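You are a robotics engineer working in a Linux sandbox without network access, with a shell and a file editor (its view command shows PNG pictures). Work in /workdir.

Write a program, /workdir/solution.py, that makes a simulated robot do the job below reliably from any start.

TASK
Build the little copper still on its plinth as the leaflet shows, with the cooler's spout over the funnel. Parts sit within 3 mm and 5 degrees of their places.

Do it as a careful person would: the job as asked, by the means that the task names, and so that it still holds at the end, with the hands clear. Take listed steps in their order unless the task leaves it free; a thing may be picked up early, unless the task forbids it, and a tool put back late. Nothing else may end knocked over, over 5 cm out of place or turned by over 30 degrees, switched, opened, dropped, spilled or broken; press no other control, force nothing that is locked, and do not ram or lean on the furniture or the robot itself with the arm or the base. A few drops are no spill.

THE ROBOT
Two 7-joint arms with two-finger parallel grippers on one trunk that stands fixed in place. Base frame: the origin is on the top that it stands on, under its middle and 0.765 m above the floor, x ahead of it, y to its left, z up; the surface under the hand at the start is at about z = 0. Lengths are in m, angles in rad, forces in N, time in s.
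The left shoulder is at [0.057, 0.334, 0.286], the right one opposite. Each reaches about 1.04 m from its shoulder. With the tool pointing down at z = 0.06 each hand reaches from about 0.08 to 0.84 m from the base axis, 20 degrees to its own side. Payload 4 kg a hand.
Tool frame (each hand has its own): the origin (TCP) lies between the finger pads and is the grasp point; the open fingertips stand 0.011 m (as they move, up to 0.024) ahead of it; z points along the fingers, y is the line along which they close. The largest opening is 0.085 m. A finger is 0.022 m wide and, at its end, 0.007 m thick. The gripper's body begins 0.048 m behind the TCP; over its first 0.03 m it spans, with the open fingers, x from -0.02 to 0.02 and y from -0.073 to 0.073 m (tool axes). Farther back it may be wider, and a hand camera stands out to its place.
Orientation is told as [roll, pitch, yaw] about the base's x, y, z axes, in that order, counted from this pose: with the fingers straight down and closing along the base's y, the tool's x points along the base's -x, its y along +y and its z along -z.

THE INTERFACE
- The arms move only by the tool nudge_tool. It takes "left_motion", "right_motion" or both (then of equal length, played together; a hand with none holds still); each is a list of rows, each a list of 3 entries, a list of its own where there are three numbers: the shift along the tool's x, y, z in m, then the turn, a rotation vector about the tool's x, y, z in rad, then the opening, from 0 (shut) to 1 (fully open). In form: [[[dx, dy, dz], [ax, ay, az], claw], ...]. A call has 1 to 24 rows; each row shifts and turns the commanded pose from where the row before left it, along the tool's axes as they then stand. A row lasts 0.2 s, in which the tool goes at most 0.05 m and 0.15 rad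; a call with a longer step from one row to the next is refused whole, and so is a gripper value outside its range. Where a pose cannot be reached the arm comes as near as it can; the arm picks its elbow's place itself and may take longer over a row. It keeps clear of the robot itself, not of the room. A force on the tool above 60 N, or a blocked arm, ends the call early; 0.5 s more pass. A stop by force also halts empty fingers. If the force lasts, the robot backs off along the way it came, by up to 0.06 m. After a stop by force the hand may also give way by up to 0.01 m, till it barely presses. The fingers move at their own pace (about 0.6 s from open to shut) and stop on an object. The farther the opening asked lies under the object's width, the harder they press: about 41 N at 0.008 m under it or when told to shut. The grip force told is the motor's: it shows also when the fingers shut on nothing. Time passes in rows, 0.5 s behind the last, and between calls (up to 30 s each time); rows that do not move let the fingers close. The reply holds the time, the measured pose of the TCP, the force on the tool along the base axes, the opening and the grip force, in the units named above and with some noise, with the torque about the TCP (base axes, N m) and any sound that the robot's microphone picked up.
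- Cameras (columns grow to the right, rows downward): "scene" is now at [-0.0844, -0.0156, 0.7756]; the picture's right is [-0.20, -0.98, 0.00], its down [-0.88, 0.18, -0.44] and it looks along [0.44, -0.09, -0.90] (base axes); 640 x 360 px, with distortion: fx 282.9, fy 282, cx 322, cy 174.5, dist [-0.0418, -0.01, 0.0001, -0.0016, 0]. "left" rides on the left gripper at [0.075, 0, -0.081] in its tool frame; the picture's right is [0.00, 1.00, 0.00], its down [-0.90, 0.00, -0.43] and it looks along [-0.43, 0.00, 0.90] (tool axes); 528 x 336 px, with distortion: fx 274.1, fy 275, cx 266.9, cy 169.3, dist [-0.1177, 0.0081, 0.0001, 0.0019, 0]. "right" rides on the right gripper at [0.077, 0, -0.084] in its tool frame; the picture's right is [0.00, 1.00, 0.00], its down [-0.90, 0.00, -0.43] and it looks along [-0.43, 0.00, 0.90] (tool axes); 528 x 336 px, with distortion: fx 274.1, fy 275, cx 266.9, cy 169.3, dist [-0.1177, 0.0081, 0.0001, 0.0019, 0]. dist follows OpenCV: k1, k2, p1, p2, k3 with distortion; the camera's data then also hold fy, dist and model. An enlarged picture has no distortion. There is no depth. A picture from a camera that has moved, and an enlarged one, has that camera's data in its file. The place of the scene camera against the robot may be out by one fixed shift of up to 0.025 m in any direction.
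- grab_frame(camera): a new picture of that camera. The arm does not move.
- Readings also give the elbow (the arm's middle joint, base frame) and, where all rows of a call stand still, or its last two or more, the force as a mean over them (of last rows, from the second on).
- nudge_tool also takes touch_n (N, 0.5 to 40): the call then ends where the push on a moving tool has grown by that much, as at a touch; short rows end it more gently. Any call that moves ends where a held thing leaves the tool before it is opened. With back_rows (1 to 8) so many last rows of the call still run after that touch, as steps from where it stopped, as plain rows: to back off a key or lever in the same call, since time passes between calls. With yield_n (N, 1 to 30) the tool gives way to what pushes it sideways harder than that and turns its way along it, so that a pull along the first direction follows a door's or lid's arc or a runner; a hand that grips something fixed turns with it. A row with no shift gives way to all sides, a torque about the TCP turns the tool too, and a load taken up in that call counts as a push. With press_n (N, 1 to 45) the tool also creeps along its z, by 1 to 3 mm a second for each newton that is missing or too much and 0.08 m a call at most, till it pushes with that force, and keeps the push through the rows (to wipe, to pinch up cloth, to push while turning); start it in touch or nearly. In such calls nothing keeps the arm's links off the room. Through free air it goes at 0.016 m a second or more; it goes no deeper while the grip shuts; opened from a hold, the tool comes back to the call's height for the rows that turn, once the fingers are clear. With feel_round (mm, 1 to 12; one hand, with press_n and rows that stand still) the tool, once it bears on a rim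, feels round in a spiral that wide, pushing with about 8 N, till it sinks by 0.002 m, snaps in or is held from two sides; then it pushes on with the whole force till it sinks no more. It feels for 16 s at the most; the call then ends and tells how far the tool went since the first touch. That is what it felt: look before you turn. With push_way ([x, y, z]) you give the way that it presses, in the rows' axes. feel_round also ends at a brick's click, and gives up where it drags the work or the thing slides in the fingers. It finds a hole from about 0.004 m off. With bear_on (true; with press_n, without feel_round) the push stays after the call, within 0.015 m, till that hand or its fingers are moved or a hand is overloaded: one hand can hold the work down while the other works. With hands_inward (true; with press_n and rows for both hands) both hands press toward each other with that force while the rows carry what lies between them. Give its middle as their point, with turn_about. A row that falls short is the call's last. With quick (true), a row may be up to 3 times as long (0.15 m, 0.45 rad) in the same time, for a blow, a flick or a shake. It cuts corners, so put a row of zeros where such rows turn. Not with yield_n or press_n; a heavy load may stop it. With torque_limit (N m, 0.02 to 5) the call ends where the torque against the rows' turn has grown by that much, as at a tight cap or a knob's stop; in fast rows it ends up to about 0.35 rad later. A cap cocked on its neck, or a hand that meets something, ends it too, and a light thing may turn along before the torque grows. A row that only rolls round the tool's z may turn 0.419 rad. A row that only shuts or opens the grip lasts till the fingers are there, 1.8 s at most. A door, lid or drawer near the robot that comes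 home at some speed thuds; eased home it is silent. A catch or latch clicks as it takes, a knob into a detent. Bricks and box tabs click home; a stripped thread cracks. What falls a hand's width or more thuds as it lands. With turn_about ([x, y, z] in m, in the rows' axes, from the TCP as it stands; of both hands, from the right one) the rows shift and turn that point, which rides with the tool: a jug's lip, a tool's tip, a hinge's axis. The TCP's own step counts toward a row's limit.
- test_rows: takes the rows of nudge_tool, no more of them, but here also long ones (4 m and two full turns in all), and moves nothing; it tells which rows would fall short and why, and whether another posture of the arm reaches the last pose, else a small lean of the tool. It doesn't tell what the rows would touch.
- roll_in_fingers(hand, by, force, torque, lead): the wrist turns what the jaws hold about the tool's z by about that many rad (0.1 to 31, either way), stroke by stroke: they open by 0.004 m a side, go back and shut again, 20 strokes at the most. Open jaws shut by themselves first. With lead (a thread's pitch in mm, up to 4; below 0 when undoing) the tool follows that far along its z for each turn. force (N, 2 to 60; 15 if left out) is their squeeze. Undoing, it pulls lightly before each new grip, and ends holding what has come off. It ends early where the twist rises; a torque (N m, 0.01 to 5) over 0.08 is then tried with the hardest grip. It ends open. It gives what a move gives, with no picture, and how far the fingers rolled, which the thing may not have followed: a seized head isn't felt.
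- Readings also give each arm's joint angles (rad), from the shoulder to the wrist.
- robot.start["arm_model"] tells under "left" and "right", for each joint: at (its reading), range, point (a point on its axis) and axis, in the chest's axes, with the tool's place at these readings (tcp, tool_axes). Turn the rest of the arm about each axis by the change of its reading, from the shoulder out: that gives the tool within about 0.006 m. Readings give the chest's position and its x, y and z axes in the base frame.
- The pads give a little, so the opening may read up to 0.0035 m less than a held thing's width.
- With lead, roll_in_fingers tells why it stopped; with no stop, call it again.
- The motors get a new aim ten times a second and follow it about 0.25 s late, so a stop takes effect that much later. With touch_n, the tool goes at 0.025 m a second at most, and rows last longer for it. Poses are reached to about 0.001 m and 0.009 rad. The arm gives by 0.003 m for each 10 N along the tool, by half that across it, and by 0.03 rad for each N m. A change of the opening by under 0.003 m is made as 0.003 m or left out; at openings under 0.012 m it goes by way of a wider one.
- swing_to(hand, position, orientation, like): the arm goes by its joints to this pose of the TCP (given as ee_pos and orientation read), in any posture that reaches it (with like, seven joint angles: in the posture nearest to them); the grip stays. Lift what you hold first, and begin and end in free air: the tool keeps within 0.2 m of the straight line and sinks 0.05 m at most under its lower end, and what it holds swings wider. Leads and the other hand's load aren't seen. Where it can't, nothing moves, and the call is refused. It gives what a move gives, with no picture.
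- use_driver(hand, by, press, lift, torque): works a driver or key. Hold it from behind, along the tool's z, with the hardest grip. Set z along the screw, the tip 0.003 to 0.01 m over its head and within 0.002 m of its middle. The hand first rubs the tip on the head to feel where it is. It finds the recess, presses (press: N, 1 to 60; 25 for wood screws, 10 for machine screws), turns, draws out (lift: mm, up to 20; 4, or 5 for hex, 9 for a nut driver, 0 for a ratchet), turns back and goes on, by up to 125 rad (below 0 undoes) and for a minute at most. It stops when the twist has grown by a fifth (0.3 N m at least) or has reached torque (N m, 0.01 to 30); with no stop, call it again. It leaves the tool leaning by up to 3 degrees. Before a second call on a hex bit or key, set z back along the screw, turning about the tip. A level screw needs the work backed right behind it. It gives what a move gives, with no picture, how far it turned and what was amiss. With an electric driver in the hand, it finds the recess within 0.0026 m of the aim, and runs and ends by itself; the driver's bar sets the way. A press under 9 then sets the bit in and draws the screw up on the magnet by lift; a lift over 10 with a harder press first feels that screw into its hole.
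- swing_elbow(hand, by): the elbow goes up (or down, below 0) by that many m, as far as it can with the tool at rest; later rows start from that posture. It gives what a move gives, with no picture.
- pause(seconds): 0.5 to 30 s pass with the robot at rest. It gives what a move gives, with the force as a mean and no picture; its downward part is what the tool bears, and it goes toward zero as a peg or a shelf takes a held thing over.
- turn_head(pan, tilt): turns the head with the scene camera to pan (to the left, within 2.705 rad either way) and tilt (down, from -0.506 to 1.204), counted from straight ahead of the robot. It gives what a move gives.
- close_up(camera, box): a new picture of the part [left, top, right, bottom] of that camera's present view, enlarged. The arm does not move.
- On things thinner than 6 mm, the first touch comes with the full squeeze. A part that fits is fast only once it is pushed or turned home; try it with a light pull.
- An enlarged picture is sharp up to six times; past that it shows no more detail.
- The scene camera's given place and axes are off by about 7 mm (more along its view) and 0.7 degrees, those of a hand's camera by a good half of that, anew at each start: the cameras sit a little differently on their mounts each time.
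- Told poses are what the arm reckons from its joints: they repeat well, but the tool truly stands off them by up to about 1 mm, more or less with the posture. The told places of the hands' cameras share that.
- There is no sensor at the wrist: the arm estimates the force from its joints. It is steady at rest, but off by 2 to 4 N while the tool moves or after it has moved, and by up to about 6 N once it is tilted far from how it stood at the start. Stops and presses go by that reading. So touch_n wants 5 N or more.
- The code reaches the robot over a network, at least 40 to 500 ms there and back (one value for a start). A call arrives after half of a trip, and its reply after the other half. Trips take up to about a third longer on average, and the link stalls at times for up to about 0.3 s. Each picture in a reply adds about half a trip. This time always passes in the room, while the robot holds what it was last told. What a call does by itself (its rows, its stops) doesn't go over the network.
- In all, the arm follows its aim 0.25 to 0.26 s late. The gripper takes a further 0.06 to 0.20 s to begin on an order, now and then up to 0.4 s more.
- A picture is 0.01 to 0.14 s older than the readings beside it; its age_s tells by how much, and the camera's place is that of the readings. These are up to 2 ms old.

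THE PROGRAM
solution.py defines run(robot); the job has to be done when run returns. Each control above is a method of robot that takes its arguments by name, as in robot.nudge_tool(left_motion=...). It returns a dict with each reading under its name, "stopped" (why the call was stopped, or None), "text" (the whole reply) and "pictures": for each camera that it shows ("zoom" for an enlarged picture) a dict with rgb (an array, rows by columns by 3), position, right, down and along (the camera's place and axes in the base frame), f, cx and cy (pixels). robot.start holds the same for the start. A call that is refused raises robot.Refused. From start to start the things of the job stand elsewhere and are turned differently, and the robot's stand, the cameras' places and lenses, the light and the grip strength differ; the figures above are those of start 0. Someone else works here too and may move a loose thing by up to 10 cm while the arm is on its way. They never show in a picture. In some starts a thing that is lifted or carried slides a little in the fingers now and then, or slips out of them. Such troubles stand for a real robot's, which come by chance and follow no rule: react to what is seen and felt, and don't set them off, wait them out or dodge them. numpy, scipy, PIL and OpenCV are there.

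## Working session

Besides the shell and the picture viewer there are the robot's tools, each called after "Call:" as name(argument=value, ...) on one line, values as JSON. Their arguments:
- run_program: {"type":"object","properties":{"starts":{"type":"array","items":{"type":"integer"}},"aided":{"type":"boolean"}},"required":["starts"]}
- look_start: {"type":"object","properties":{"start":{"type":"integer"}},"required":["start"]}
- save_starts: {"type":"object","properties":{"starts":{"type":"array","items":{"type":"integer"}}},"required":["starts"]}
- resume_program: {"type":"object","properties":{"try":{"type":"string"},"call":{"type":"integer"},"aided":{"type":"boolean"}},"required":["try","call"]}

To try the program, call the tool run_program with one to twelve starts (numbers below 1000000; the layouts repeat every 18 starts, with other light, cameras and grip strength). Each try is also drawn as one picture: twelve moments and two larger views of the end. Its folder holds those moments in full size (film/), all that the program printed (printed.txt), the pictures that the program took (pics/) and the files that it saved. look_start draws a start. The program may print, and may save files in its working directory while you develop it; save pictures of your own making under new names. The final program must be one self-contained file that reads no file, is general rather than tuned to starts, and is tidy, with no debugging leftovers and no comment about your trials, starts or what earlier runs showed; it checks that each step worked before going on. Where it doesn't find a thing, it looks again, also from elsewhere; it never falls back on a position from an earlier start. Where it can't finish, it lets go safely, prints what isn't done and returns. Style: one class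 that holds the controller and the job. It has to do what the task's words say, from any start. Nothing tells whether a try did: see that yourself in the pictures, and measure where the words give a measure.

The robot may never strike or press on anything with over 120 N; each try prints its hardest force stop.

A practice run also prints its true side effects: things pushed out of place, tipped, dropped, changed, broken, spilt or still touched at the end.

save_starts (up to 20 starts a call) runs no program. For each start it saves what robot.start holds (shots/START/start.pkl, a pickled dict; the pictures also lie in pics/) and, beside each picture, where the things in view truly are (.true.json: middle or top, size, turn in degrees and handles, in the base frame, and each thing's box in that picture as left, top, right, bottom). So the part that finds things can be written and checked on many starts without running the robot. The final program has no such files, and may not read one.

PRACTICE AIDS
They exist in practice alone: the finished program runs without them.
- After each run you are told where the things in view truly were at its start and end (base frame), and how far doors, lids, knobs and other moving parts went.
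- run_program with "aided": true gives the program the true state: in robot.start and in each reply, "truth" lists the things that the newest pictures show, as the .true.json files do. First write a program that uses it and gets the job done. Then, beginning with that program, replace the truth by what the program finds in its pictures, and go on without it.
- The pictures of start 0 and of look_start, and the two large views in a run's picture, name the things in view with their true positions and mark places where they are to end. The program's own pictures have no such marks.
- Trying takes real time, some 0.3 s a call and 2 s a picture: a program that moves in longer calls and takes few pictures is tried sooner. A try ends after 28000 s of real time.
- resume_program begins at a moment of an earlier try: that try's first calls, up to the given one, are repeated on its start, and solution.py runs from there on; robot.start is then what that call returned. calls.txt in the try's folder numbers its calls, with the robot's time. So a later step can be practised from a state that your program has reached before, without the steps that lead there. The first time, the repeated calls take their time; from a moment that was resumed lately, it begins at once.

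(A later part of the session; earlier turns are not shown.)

```bash
cd /workdir && ls -la . dev && cat dev/p0_head.py dev/p1_bodies.py
```

```text
.:
total 52
drwxr-xr-x  7 agent agent  4096 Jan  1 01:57 .
drwxr-xr-x 22 root  root   4096 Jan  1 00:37 ..
drwxr-xr-x  2 agent agent  4096 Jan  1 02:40 dev
drwxr-xr-x  2 agent agent  4096 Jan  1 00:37 pics
drwxr-xr-x 20 agent agent  4096 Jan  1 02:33 runs
drwxr-xr-x 20 agent agent  4096 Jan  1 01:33 shots
-rw-r--r--  1 agent agent 18582 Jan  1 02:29 solution.py
drwxr-xr-x  3 agent agent  4096 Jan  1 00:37 start0

dev:
total 124
drwxr-xr-x 2 agent agent 4096 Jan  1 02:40 .
drwxr-xr-x 7 agent agent 4096 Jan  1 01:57 ..
-rw-r--r-- 1 agent agent 3752 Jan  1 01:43 base.py
-rw-r--r-- 1 agent agent  899 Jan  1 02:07 core.py
-rw-r--r-- 1 agent agent  884 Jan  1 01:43 e1.py
-rw-r--r-- 1 agent agent 3657 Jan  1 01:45 e2.py
-rw-r--r-- 1 agent agent 3157 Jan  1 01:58 e3.py
-rw-r--r-- 1 agent agent 3180 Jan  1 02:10 e4.py
-rw-r--r-- 1 agent agent 2221 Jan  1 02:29 e5.py
-rw-r--r-- 1 agent agent 2431 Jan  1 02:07 fitprof.py
-rw-r--r-- 1 agent agent 1972 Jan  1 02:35 idtest.py
-rw-r--r-- 1 agent agent  776 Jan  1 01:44 mont.py
-rw-r--r-- 1 agent agent 2947 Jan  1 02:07 optprof.py
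-rw-r--r-- 1 agent agent 1325 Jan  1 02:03 ortho.py
-rw-r--r-- 1 agent agent 2592 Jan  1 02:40 p0_head.py
-rw-r--r-- 1 agent agent 8011 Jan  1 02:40 p1_bodies.py
-rw-r--r-- 1 agent agent 9254 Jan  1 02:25 p2_fit.py
-rw-r--r-- 1 agent agent 6304 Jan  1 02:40 p3_kit.py
-rw-r--r-- 1 agent agent 7348 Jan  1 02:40 p4_search.py
-rw-r--r-- 1 agent agent 5664 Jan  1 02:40 p5_arm.py
-rw-r--r-- 1 agent agent 8713 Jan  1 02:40 p6_plan.py
-rw-r--r-- 1 agent agent 1473 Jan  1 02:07 prof.py
-rw-r--r-- 1 agent agent 2695 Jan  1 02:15 ringfit.py
"""Builds the little copper still on its plinth, in the order of its leaflet.

Every thing is described by a model of its shape. The hand cameras find it by
fitting the model's visible edges to their pictures; the same models serve to
plan grips and paths that touch nothing else. Lengths in the tables are in mm,
all others in m. A pose is a 4 x 4 matrix in the robot's base frame.
"""
from collections import Counter
from functools import cache
from itertools import product
from types import SimpleNamespace as Record

import cv2
import numpy as np
from scipy import ndimage
from scipy.interpolate import CubicSpline
from scipy.spatial import cKDTree
from scipy.spatial.transform import Rotation

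MM = 0.001
DEG = np.pi / 180
UP = np.array([0.0, 0.0, 1.0])


# ---------------------------------------------------------------- geometry

def unit(v):
    return v / np.maximum(np.linalg.norm(v, axis=-1, keepdims=True), 1e-12)


def pose_of(position=(0, 0, 0), turn=(0, 0, 0)):
    """The pose with this position, turned by a rotation vector."""
    pose = np.eye(4)
    pose[:3, :3] = Rotation.from_rotvec(np.array(turn, float)).as_matrix()
    pose[:3, 3] = position
    return pose


def spun(angle):
    return pose_of(turn=UP * angle)


def shifted(pose, by):
    out = pose.copy()
    out[..., :3, 3] += by
    return out


def to_world(pose, points):
    """Points of a pose's frame in the frame above it; poses may be stacked."""
    points = np.asarray(points)
    if pose.ndim == 2:
        return points @ pose[:3, :3].T + pose[:3, 3]
    return points @ np.swapaxes(pose[:, :3, :3], 1, 2) + pose[:, None, :3, 3]


def to_local(pose, points):
    return (points - pose[:3, 3]) @ pose[:3, :3]


def twisted(pose, twist, pivot):
    """The pose shifted by twist[:3] and turned by twist[3:] about a point."""
    return pose_of(pivot + twist[:3], twist[3:]) @ shifted(pose, -pivot)


def turn_between(a, b):
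    """The rotation vector that takes pose a's axes to pose b's."""
    return Rotation.from_matrix(b[:3, :3] @ a[:3, :3].T).as_rotvec()


def angle_between(u, v):
    return np.arccos(np.clip(np.sum(unit(u) * unit(v), axis=-1), -1, 1))


def heading(pose):
    return np.arctan2(pose[1, 0], pose[0, 0])


def wrapped(angle):
    return (angle + np.pi) % (2 * np.pi) - np.pi


def resampled(line, step):
    """Evenly spaced points along a polyline."""
    run = np.r_[0, np.cumsum(np.linalg.norm(np.diff(line, axis=0), axis=1))]
    at = np.linspace(0, run[-1], max(2, int(np.ceil(run[-1] / step)) + 1))
    return np.stack([np.interp(at, run, c) for c in line.T], axis=1)


# ------------------------------------------------------------------ bodies
# A body gives its signed distance from points, the edges that it shows to an
# eye (points with tangents), and points on its surface.

EDGE_STEP = 1.5 * MM
CREASE = 39 * DEG


def table_distance(table, low, cell, points):
    """Looks distances up in a grid, and extends it beyond its border."""
    at = (points - low) / cell
    inside = np.clip(at, 0, np.array(table.shape) - 1)
    near = table[tuple(np.moveaxis((inside + 0.5).astype(np.intp), -1, 0))]
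    at -= inside
    beyond = np.einsum("...i,...i", at, at) * cell ** 2
    return np.where(beyond > 0, np.sqrt(near ** 2 + beyond), near)


def lathe(outline, at=(0, 0, 0), marks=()):
    """A turned body. The outline (radius, height) runs outward along the
    bottom, up the outside and back; marks are corners where the colour changes."""
    corner, at = np.array(outline, float) * MM, np.array(at, float) * MM
    side = np.roll(corner, -1, axis=0) - corner
    after = unit(np.c_[side[:, 1], -side[:, 0]])
    before = np.roll(after, 1, axis=0)
    bend = np.arctan2(before[:, 0] * after[:, 1] - before[:, 1] * after[:, 0],
                      np.sum(before * after, axis=1))
    sharp = np.abs(bend) > CREASE
    sharp[list(marks)] = True

    counts = np.ceil(2 * np.pi * corner[:, 0] / EDGE_STEP).astype(int)
    ring = np.repeat(np.arange(len(corner)), counts)
    angle = np.concatenate([np.arange(n) * 2 * np.pi / max(n, 1) for n in counts])
    radial = np.c_[np.cos(angle), np.sin(angle), 0 * angle]
    circles = radial * corner[ring, :1] + UP * corner[ring, 1:]

    counts = np.round(np.linalg.norm(side, axis=1) / EDGE_STEP).astype(int) * (after[:, 0] > 0.05)
    wall = np.repeat(np.arange(len(corner)), counts)
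    share = np.concatenate([(np.arange(n) + 0.5) / max(n, 1) for n in counts])
    flank = corner[wall] + side[wall] * share[:, None]

    cell, low = 0.25 * MM, np.array([0, corner[:, 1].min() - 0.04])
    size = np.ceil((corner.max(axis=0) + 0.04 - low) / cell).astype(int)
    solid = np.zeros(size, np.uint8)
    cv2.fillPoly(solid, [np.round((corner - low)[:, ::-1] / cell).astype(np.int32)], 1)
    table = cell * np.where(solid, 1 - ndimage.distance_transform_edt(solid),
                            ndimage.distance_transform_edt(1 - solid))

    def distance(points):
        p = points - at
        return table_distance(table, low, cell, np.stack([np.hypot(p[..., 0], p[..., 1]), p[..., 2]], -1))

    def edges(eye):
        eye = eye - at
        sight = np.c_[radial @ eye - corner[ring, 0], eye[2] - corner[ring, 1]]
        faces = [np.sum(sight * n[ring], axis=1) > 0 for n in (before, after)]
        shown = np.where(bend[ring] > 0, (faces[0] != faces[1]) | (sharp[ring] & faces[0]),
                         sharp[ring] & faces[0] & faces[1])
        points, tangents = [circles[shown]], [np.cross(UP, radial[shown])]
        n = after[wall]
        graze = (n[:, 0] * flank[:, 0] - n[:, 1] * (eye[2] - flank[:, 1])) / (n[:, 0] * np.hypot(*eye[:2]) + 1e-9)
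        shown = np.abs(graze) < 1
        for sign in (-1, 1):
            a = np.arctan2(eye[1], eye[0]) + sign * np.arccos(graze[shown])
            out = np.c_[np.cos(a), np.sin(a), 0 * a]
            points.append(out * flank[shown, :1] + UP * flank[shown, 1:])
            tangents.append(UP * n[shown, :1] - out * n[shown, 1:])
        return np.vstack(points) + at, np.vstack(tangents)

    line = np.vstack([corner, resampled(corner, 5 * MM)])
    skin = [[r * np.cos(a), r * np.sin(a), z] for r, z in line
            for a in np.linspace(0, 2 * np.pi, 4 * int(1 + r / (3.5 * MM)), endpoint=False)]
    return Record(distance=distance, edges=edges, skin=np.array(skin) + at)


def tube(course, radius):
    """A round tube along a smooth course."""
    course, radius = np.array(course, float) * MM, radius * MM
    run = np.r_[0, np.cumsum(np.linalg.norm(np.diff(course, axis=0), axis=1))]
    curve = CubicSpline(run, course)
    at = np.arange(0, run[-1], EDGE_STEP)
    centre, along = curve(at), unit(curve(at, 1))

    cell, low = 1.0 * MM, centre.min(axis=0) - 0.018
    size = np.ceil((centre.max(axis=0) + 0.018 - low) / cell).astype(int)
    grid = low + cell * np.moveaxis(np.indices(size), 0, -1)
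    table = cKDTree(centre).query(grid)[0] - radius + 0.3 * cell

    def edges(eye):
        sight = unit(eye - centre)
        shown = np.abs(np.sum(sight * along, axis=1)) < 0.9
        across = radius * unit(np.cross(along, sight))[shown]
        return np.vstack([centre[shown] + across, centre[shown] - across]), np.vstack([along[shown]] * 2)

    a = unit(np.cross(along, [0.1, 1.0, 0.1]))
    b = np.cross(along, a)
    skin = np.vstack([(centre + radius * way)[::4] for way in (a, -a, b, -b)])
    return Record(distance=lambda points: table_distance(table, low, cell, points), edges=edges, skin=skin)


def block(low, high, step=4, shows_edges=True):
    """A box; it shows the edges of its top, and its skin has this spacing."""
    low, high = np.array(low, float) * MM, np.array(high, float) * MM
    (x0, y0, _), (x1, y1, z) = low, high
    corner = np.array([[x0, y0, z], [x1, y0, z], [x1, y1, z], [x0, y1, z], [x0, y0, z]])
    sides = [resampled(corner[i:i + 2], step * MM)[1:-1] for i in range(4)] if shows_edges else [np.zeros((0, 3))]
    points = np.vstack(sides)
    tangents = np.vstack([np.zeros_like(s) + unit(corner[i + 1] - corner[i]) for i, s in enumerate(sides)])

    def distance(p):
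        out = np.maximum(low - p, p - high)
        far = np.maximum(out, 0)
        return np.sqrt(np.einsum("...i,...i", far, far)) + np.minimum(out.max(axis=-1), 0)

    ticks = [np.linspace(a, b, 2 + int((b - a) / (step * MM))) for a, b in zip(low, high)]
    grid = np.stack(np.meshgrid(*ticks), -1).reshape(-1, 3)
    return Record(distance=distance, edges=lambda eye: (points, tangents), skin=grid[distance(grid) > -1e-6])


def placed(body, pose):
    """A body put at a pose in its thing's frame."""
    def edges(eye):
        points, tangents = body.edges(to_local(pose, eye))
        return to_world(pose, points), tangents @ pose[:3, :3].T

    return Record(distance=lambda points: body.distance(to_local(pose, points)), edges=edges, skin=to_world(pose, body.skin))


def shape_of(*bodies, **traits):
    """Bodies joined into the shape of one thing."""
    skin = np.vstack([b.skin for b in bodies])
    low, high = skin.min(axis=0), skin.max(axis=0)
    centre = (low + high) / 2
    traits = {"round": len(bodies) == 1, "templates": {}, "grips": [], **traits}
    return Record(bodies=bodies, skin=skin, low=low, high=high, centre=centre,
                  reach=np.linalg.norm(skin - centre, axis=1).max(), **traits)


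def distance_to(shape, points):
    return np.min([body.distance(points) for body in shape.bodies], axis=0)


def hidden_by(shape, pose, points, eye, step, depth):
    """Which points the shape hides from the eye, by more than this depth."""
    points, eye = to_local(pose, points), to_local(pose, eye)
    sight = unit(eye - points) + 1e-9
    walls = (shape.low + depth - points) / sight, (shape.high - depth - points) / sight
    first = np.maximum(np.minimum(*walls).max(axis=1), step)
    last = np.minimum(np.maximum(*walls).min(axis=1), np.linalg.norm(eye - points, axis=1))
    near = np.flatnonzero(last > first)
    hidden = np.zeros(len(points), bool)
    if len(near):
        count = int((last - first)[near].max() / step) + 2
        way = np.linspace(first[near], last[near], count, axis=1)
        probes = points[near, None] + way[..., None] * sight[near, None]
        hidden[near] = distance_to(shape, probes).min(axis=1) < -depth
    return hidden


def visible_edges(shape, eye):
    """The edge points and tangents that an eye in the shape's frame sees."""
    points, tangents = (np.vstack(x) for x in zip(*[body.edges(eye) for body in shape.bodies]))
    shown = ~hidden_by(shape, np.eye(4), points, eye, 1.0 * MM, 0.2 * MM)
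    return points[shown], tangents[shown]
```

```bash
cd /workdir && cat dev/p2_fit.py dev/p3_kit.py
```

```text
# ------------------------------------------------------------ model fitting
# A view is a picture with its camera's pose (x right, y down, z along), the
# products of its colour gradients, and the things that may hide others in it.

EDGE_CONTRAST = 0.012
POINTS_ALIKE = 8
MOUNT_SPREAD = [4 * MM, 4 * MM, 8 * MM, 0.007, 0.007, 0.007]
ARM_SPREAD = [0.4 * MM] * 3 + [0.001] * 3


def view_of(picture, camera, **more):
    rgb = cv2.GaussianBlur(picture["rgb"].astype(np.float32), (0, 0), 0.7)
    gx, gy = (cv2.Scharr(rgb, cv2.CV_32F, *way) / 32 for way in ((1, 0), (0, 1)))
    light = cv2.GaussianBlur(rgb.mean(axis=2), (0, 0), 5) + 40
    tensor = np.dstack([(a * b).mean(axis=2) for a, b in ((gx, gx), (gx, gy), (gy, gy))]) / light[..., None] ** 2
    more = {"blockers": [], "response": None, **more}
    return Record(rgb=picture["rgb"], tensor=tensor, camera=camera, f=picture["f"],
                  middle=np.array([picture["cx"], picture["cy"]]), size=np.array(rgb.shape[1::-1]), **more)


def project(view, points):
    """Pixels and depths of points in a view."""
    p = to_local(view.camera, points)
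    depth = np.maximum(p[..., 2], 1e-3)
    return view.f * p[..., :2] / depth[..., None] + view.middle, depth


def in_frame(view, pixels, border=3):
    return np.all((pixels > border) & (pixels < view.size - 1 - border), axis=-1)


def expected_edges(view, shape, pose, others=()):
    """The shape's edge points that the view should show, with their tangents."""
    eye = view.camera[:3, 3]
    pixel, depth = project(view, to_world(pose, shape.centre))
    if depth < 0.03 or not in_frame(view, pixel, -view.f * shape.reach / depth):
        return np.zeros((0, 3)), np.zeros((0, 3))
    points, tangents = visible_edges(shape, to_local(pose, eye))
    points, tangents = to_world(pose, points), tangents @ pose[:3, :3].T
    shown = in_frame(view, project(view, points)[0])
    for other, where, depth in [*view.blockers, *((s, p, 0.4 * MM) for s, p in others)]:
        shown[shown] = ~hidden_by(other, where, points[shown], eye, 2.5 * MM, depth)
    return points[shown], tangents[shown]


def edge_evidence(view, points, tangents, reach):
    """Searches the picture across each expected edge, this far either way.

    Gives the offsets (m) and strengths (0 to 1) of the edges met, how a shift
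    of the point moves it across its edge, and the size of a pixel there."""
    pixels, depth = project(view, points)
    along = unit(project(view, points + 1e-4 * tangents)[0] - pixels)
    across = np.c_[-along[:, 1], along[:, 0]]
    scale = depth / view.f
    half = int(reach / np.median(scale)) + 4
    ticks = np.arange(-half, half + 1)
    where = (pixels[:, None] + ticks[:, None] * across[:, None]).astype(np.float32)
    xx, xy, yy = np.moveaxis(cv2.remap(view.tensor, where, None, cv2.INTER_CUBIC), -1, 0)
    nx, ny = across[:, :1], across[:, 1:]
    square = np.maximum(xx * nx * nx + 2 * xy * nx * ny + yy * ny * ny, 0)
    slope = np.sqrt(square)
    left, right = np.roll(slope, 1, axis=1), np.roll(slope, -1, axis=1)
    peak = (slope > left) & (slope >= right) & (square > 0.8 * (xx + yy))
    peak[:, [0, -1]] = False
    sharp = slope - ndimage.grey_opening(slope, size=(1, 9))
    strength = peak * sharp ** 2 / (sharp ** 2 + EDGE_CONTRAST ** 2)
    offset = (ticks + peak * 0.5 * (right - left) / np.maximum(2 * slope - left - right, 1e-9)) * scale[:, None]
    best = np.argsort(-strength, axis=1)[:, :6]
    slant = -np.sum(across * (pixels - view.middle), axis=1) / view.f
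    normal = np.c_[across, slant] @ view.camera[:3, :3].T
    return np.take_along_axis(offset, best, 1), np.take_along_axis(strength, best, 1), normal, scale


def gather_evidence(views, shape, pose, others, reach):
    """The edge evidence of all views, or None if they show too little of the shape."""
    found = []
    for index, view in enumerate(views):
        points, tangents = expected_edges(view, shape, pose, others)
        if len(points) > 5:
            found.append((*edge_evidence(view, points, tangents, reach), points, np.full(len(points), index)))
    if not found:
        return None
    offset, strength, normal, scale, points, index = (np.concatenate(x) for x in zip(*found))
    pivot = to_world(pose, shape.centre)
    return Record(offset=offset, strength=strength, normal=normal, scale=scale, points=points, index=index,
                  pivot=pivot, lever=np.c_[normal, np.cross(points - pivot, normal)])


def nearest_edges(evidence, moved, tolerance):
    """For each point, the offset and the weight of the edge that suits it best."""
    spread = np.maximum(tolerance, 0.7 * evidence.scale)[:, None]
    weight = evidence.strength * np.exp(-0.5 * ((evidence.offset - moved[:, None]) / spread) ** 2)
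    best = weight.argmax(axis=1)[:, None]
    return np.take_along_axis(evidence.offset, best, 1)[:, 0], weight.max(axis=1)


def search_twist(evidence, spread, reach):
    """The twist that lays most of the expected edges on real ones, by sampling."""
    rng = np.random.default_rng(0)
    use = rng.permutation(len(evidence.scale))[:500]
    ticks = np.linspace(-reach, reach, 81)
    gap = ticks[:, None] - evidence.offset[use, None]
    lever, rows = evidence.lever[use] * 40 / reach, np.arange(len(use)) * 81
    best = np.zeros((1, 6))
    for shrink in (1.0, 0.5, 0.25, 0.12):
        tolerance = np.maximum(0.2 * reach * shrink, 0.7 * evidence.scale[use])[:, None, None]
        field = (evidence.strength[use, None] * np.exp(-0.5 * (gap / tolerance) ** 2)).max(axis=2)
        field[:, [0, -1]] = 0
        tries = np.vstack([best, rng.choice(best, 800) + rng.normal(size=(800, 6)) * spread * shrink])
        cells = np.clip(tries @ lever.T + 40.5, 0, 80).astype(np.intp)
        best = tries[np.argsort(-field.ravel()[cells + rows].sum(axis=1))[:12]]
    return best[0]


def fit_pose(views, shape, pose, shift, turn, others=(), rounds=2):
    """Fits a pose that is good to about this shift (m) and turn (rad) to the views.

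    The result's support is the share of the expected edges that was found."""
    spread = np.r_[np.ones(3) * shift, np.ones(3) * turn]
    prior, done = np.diag(1 / spread ** 2), np.zeros(6)
    for step in range(rounds + 2):
        searching = step < rounds
        scope = spread * 0.4 ** step
        reach = max(searching * (2 * scope[:3].max() + scope[3:].max() * shape.reach), 1.2 * MM)
        evidence = gather_evidence(views, shape, pose, others, reach)
        if evidence is None:
            return Record(pose=pose, support=0.0, count=0)
        twist = search_twist(evidence, scope, reach) if searching else np.zeros(6)
        for tolerance in (0.4 * MM, 0.3 * MM, 0.2 * MM, 0.2 * MM):
            offset, weight = nearest_edges(evidence, evidence.lever @ twist, tolerance)
            weighted = evidence.lever.T * weight / (POINTS_ALIKE * np.maximum(evidence.scale, 0.3 * MM) ** 2)
            information = weighted @ evidence.lever
            twist = np.linalg.solve(information + prior, weighted @ offset - prior @ done)
        pose, done = twisted(pose, twist, evidence.pivot), done + twist
    weight = nearest_edges(evidence, evidence.lever @ twist, 0.3 * MM)[1]
    return Record(pose=pose, support=weight.mean(), count=len(weight), covariance=np.linalg.inv(information + prior))


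def calibrate(views, shape, pose):
    """Finds how far each camera sits off its told mount, from the views of a shape
    that stands level on the table. Turns the views' cameras to suit, and gives
    the corrections and the shape's pose."""
    corrections = {view.hand: np.eye(4) for view in views}
    hands = list(corrections)
    prior = np.diag(np.r_[0.02, 0.02, 0.2 * MM, 0.001, 0.001, 0.1, MOUNT_SPREAD * len(hands)] ** -2.0)
    done = np.zeros(len(prior))
    for shift, turn, rounds in ((6 * MM, 0.02, 3), (2 * MM, 0.01, 1)):
        pivot, terms = to_world(pose, shape.centre), []
        for view in views:
            fit = fit_pose([view], shape, pose, shift, turn, rounds=rounds)
            if fit.support > 0.45 and fit.count > 300:
                axes, eye, first = view.camera[:3, :3], view.camera[:3, 3], 6 + 6 * hands.index(view.hand)
                slope = np.eye(6, len(prior))
                slope[:, first:first + 6] = -np.block([[axes, np.cross(axes.T, pivot - eye).T], [0 * axes, axes]])
                gap = np.r_[to_world(fit.pose, shape.centre) - pivot, turn_between(pose, fit.pose)]
                terms.append((slope, gap, np.linalg.inv(fit.covariance + np.diag(np.square(ARM_SPREAD)))))
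        trust = np.ones(len(terms))
        for _ in range(6):
            step = np.linalg.solve(prior + sum(t * a.T @ w @ a for t, (a, b, w) in zip(trust, terms)),
                                   sum(t * a.T @ w @ b for t, (a, b, w) in zip(trust, terms)) - prior @ done)
            trust = [1 / (1 + (a @ step - b) @ w @ (a @ step - b) / 12) for a, b, w in terms]
        pose, done = twisted(pose, step[:6], pivot), done + step
        for hand, twist in zip(hands, step[6:].reshape(-1, 2, 3)):
            corrections[hand] = corrections[hand] @ pose_of(*twist)
            for view in views:
                view.camera = view.camera @ pose_of(*twist * (view.hand == hand))
    return corrections, pose, sum(trust)

# ----------------------------------------------------------------- the kit
# A part's frame has its origin under its middle and z up, as it stands in the
# still. grips lists the cylinders (foot, top, radius) that the pads may hold.

def turned_part(outline, grips, marks=()):
    return shape_of(lathe(outline, marks=marks), grips=grips)


def coil_shape():
    angle = np.linspace(0, 10 * np.pi, 81)
    helix = np.c_[22 * np.cos(angle), 22 * np.sin(angle), 3 + 8.75 * angle / (2 * np.pi)]
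    socket = lathe([(0, 50), (3.8, 50), (9.6, 60), (9.6, 74), (7.7, 74), (5.7, 71), (5.7, 60), (0, 60)])
    return shape_of(socket, tube([*helix, (19, 9, 48.5), (9, 4.5, 50.5), (0, 0, 52)], 2.9), grips=[(60, 74, 9.6)])


def tub_shape():
    body = lathe([(0, 0), (20, 0), (21.5, 2), (21.5, 7), (29, 7), (29, 67), (26.5, 67), (26.2, 65.5), (26.2, 10), (0, 10)])
    spout = tube([(0, -y, z) for y, z in ((29, 17.5), (40, 17.2), (48, 16), (54, 13.5), (57.5, 9), (58, 2.8))], 2.8)
    return shape_of(body, spout, grips=[(30, 67, 29)])


def pipe_shape():
    low_end = lathe([(0, 0), (3.8, 0), (5, 2), (5, 11), (8.5, 11), (8.5, 18), (5.8, 18), (5.8, 22), (0, 22)], at=(70, 0, 0))
    high_end = lathe([(0, 52), (3.8, 52), (5, 54), (5, 63), (8.5, 63), (8.5, 68.5), (8, 68.5), (8, 86), (5.2, 86),
                      (3.6, 83.5), (3.6, 72), (0, 72)], at=(-70, 0, 0))
    bow = tube([(x, 0, z) for x, z in ((69.5, 23), (66.5, 33), (62, 41), (50, 53), (30, 66.3), (10, 74.3),
                                       (-10, 78), (-27, 79), (-45, 77), (-62, 72.5))], 5.6)
    return shape_of(low_end, high_end, bow, grips=[(-11, 11, 5.6)],
                    grip_frame=pose_of((-8 * MM, 0, 77.3 * MM), (0, 99 * DEG, 0)))


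def plinth_shape(outlined):
    rings = [lathe([(r, 0), (r + 4.5, 0), (r + 4.5, 4), (r + 3.45, 6.3), (r + 0.9, 6.3), (r, 4.5)], at=(x, y, 22))
             for r, x, y in ((20.5, -65, 21), (18.5, 75, 21), (18.5, 75, -37))]
    return shape_of(*rings, block((-130, -70, 0), (130, 70, 22), 1.5 if outlined else 10, shows_edges=outlined))


def tray_shape(*bushes):
    """A tray with its mat and its bushes (x, y, bore, radius, height)."""
    return shape_of(block((-140, -110, 0), (140, 110, 7.9), 6), block((-132, -102, 0), (132, 102, 8), 6),
                    *[lathe([(bore, 0), (radius, 0), (radius, height), (bore + 1.5, height), (bore, height - 2)], at=(x, y, 8))
                      for x, y, bore, radius, height in bushes])


SHAPES = {
    "lamp": turned_part([(0, 0), (18.5, 0), (20, 2), (20, 18), (16, 22), (9, 22), (7.5, 19.7), (7.5, 11.5), (0, 11.5)],
                        [(7, 18, 20)]),
    "flask": turned_part([(0, 0), (16.5, 0), (18, 2), (18, 30), (9.5, 37.5), (9.5, 50), (7.5, 50), (5.5, 47), (5.5, 37.5),
                          (0, 37.5)], [(12, 30, 18), (38, 50, 9.5)]),
    "wick": turned_part([(0, 0), (5.5, 0), (7, 2), (7, 10), (12, 10), (12, 19), (3, 21), (3, 28), (2, 29), (0, 29)],
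                        [(10, 19, 12)]),
    "funnel": turned_part([(0, 0), (4, 0), (5, 2), (5, 12), (9, 12), (16, 20), (16, 29), (14.7, 29), (14.7, 21), (0, 14)],
                          [(20, 29, 16)]),
    "stove": turned_part([(26.5, 0), (29, 0), (29, 53), (26.5, 53), (25.5, 51.5), (25.5, 1.5)], [(20, 53, 29)]),
    "pedestal": turned_part([(0, 0), (16.5, 0), (18, 2), (18, 12), (11, 17), (11, 60), (26, 68), (26, 73), (26, 80), (23, 80),
                             (22, 78.5), (22, 72.5), (0, 72.5)], [(68, 80, 26), (20, 58, 11)], marks=[7]),
    "boiler": turned_part([(0, 0), (23.5, 0), (25, 2), (25, 7), (33, 7), (41.5, 17), (45, 27), (45.6, 30), (45, 33), (42, 44),
                           (36.5, 50), (29, 57.5), (23, 57.5), (23, 73), (21.6, 75), (19.7, 75), (19.7, 55), (30, 45),
                           (0, 45)], [(58, 73, 23)]),
    "tub": tub_shape(),
    "seal": turned_part([(24.5, 0), (28, 0), (28, 9), (24.5, 9), (23.5, 7.5), (23.5, 1.5)], [(0, 9, 28)]),
    "coil": coil_shape(),
    "column": turned_part([(24.5, 0), (27, 0), (27, 46), (24.5, 46), (23.5, 44.5), (23.5, 1.5)], [(16, 46, 27)]),
    "basket": turned_part([(0, 0), (21, 0), (22.5, 2.3), (22.5, 24.8), (21, 24.8), (21, 24.4), (6, 24.4), (6, 49), (4, 51),
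                           (0, 51)], [(36, 49, 6)]),
    "head": turned_part([(19.3, 0), (21.7, 0), (23, 2), (23, 7), (26, 7), (29, 12), (29, 21), (28.5, 25), (23, 33.5),
                         (14.5, 40.5), (9.6, 46), (9.6, 59), (7.7, 59), (5.7, 56), (5.7, 45), (25, 24), (19.3, 7)],
                        [(46, 59, 9.6)], marks=[10]),
    "pipe": pipe_shape(),
    "thermometer": turned_part([(0, 0), (2, 0), (3, 2), (3, 13), (12, 13), (13, 14), (13, 23), (0, 23)], [(14, 23, 13)]),
    "plinth": plinth_shape(outlined=False),
    "boiler tray": tray_shape((-110, -4, 7.5, 12, 10), (-35, -2, 3.5, 8, 13)),
    "cooler tray": tray_shape((-110, 6, 5.5, 10, 12), (115, 70, 5.5, 10, 63), (115, -70, 5.5, 10, 11)),
    "leaflet": shape_of(placed(block((0, -210, -4), (302, 210, 0), 10), pose_of((0, 0, 4.5 * MM), (0, -60 * DEG, 0))),
                        block((5, -210, 0), (190, 210, 4), 30, shows_edges=False)),
}
FURNITURE = {  # where to look for its centre
    "boiler tray": ((0.2, 0.08), (0.42, 0.46)),
    "cooler tray": ((0.2, -0.46), (0.42, -0.08)),
    "leaflet": ((0.46, -0.22), (0.7, 0.22)),
}

# The parts in the leaflet's order: how far each slides in, then the things that
# take it, each with a point of its own and the point of the part that meets it.
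FOOT = (0, 0, 0)
SEATS = {
    "lamp": (7, ("plinth", (-65, 21, 22), FOOT)),
    "flask": (7, ("plinth", (75, -37, 22), FOOT)),
    "wick": (10, ("lamp", (0, 0, 22), (0, 0, 10))),
    "funnel": (12, ("flask", (0, 0, 50), (0, 0, 12))),
    "stove": (41, ("plinth", (-65, 21, 22), FOOT)),
    "pedestal": (7, ("plinth", (75, 21, 22), FOOT)),
    "boiler": (7, ("stove", (0, 0, 53), (0, 0, 7))),
    "tub": (7, ("pedestal", (0, 0, 80), (0, 0, 7))),
    "seal": (18, ("boiler", (0, 0, 57.5), FOOT)),
    "coil": (57, ("tub", (0, 0, 10), FOOT)),
    "column": (9, ("boiler", (0, 0, 66.5), FOOT)),
    "basket": (38, ("column", (0, 0, 8.5), FOOT)),
    "head": (7, ("column", (0, 0, 46), (0, 0, 7))),
    "pipe": (11, ("head", (0, 0, 59), (-70, 0, 63)), ("coil", (0, 0, 74), (70, 0, 11))),
    "thermometer": (13, ("pipe", (-70, 0, 86), (0, 0, 13))),
}
```

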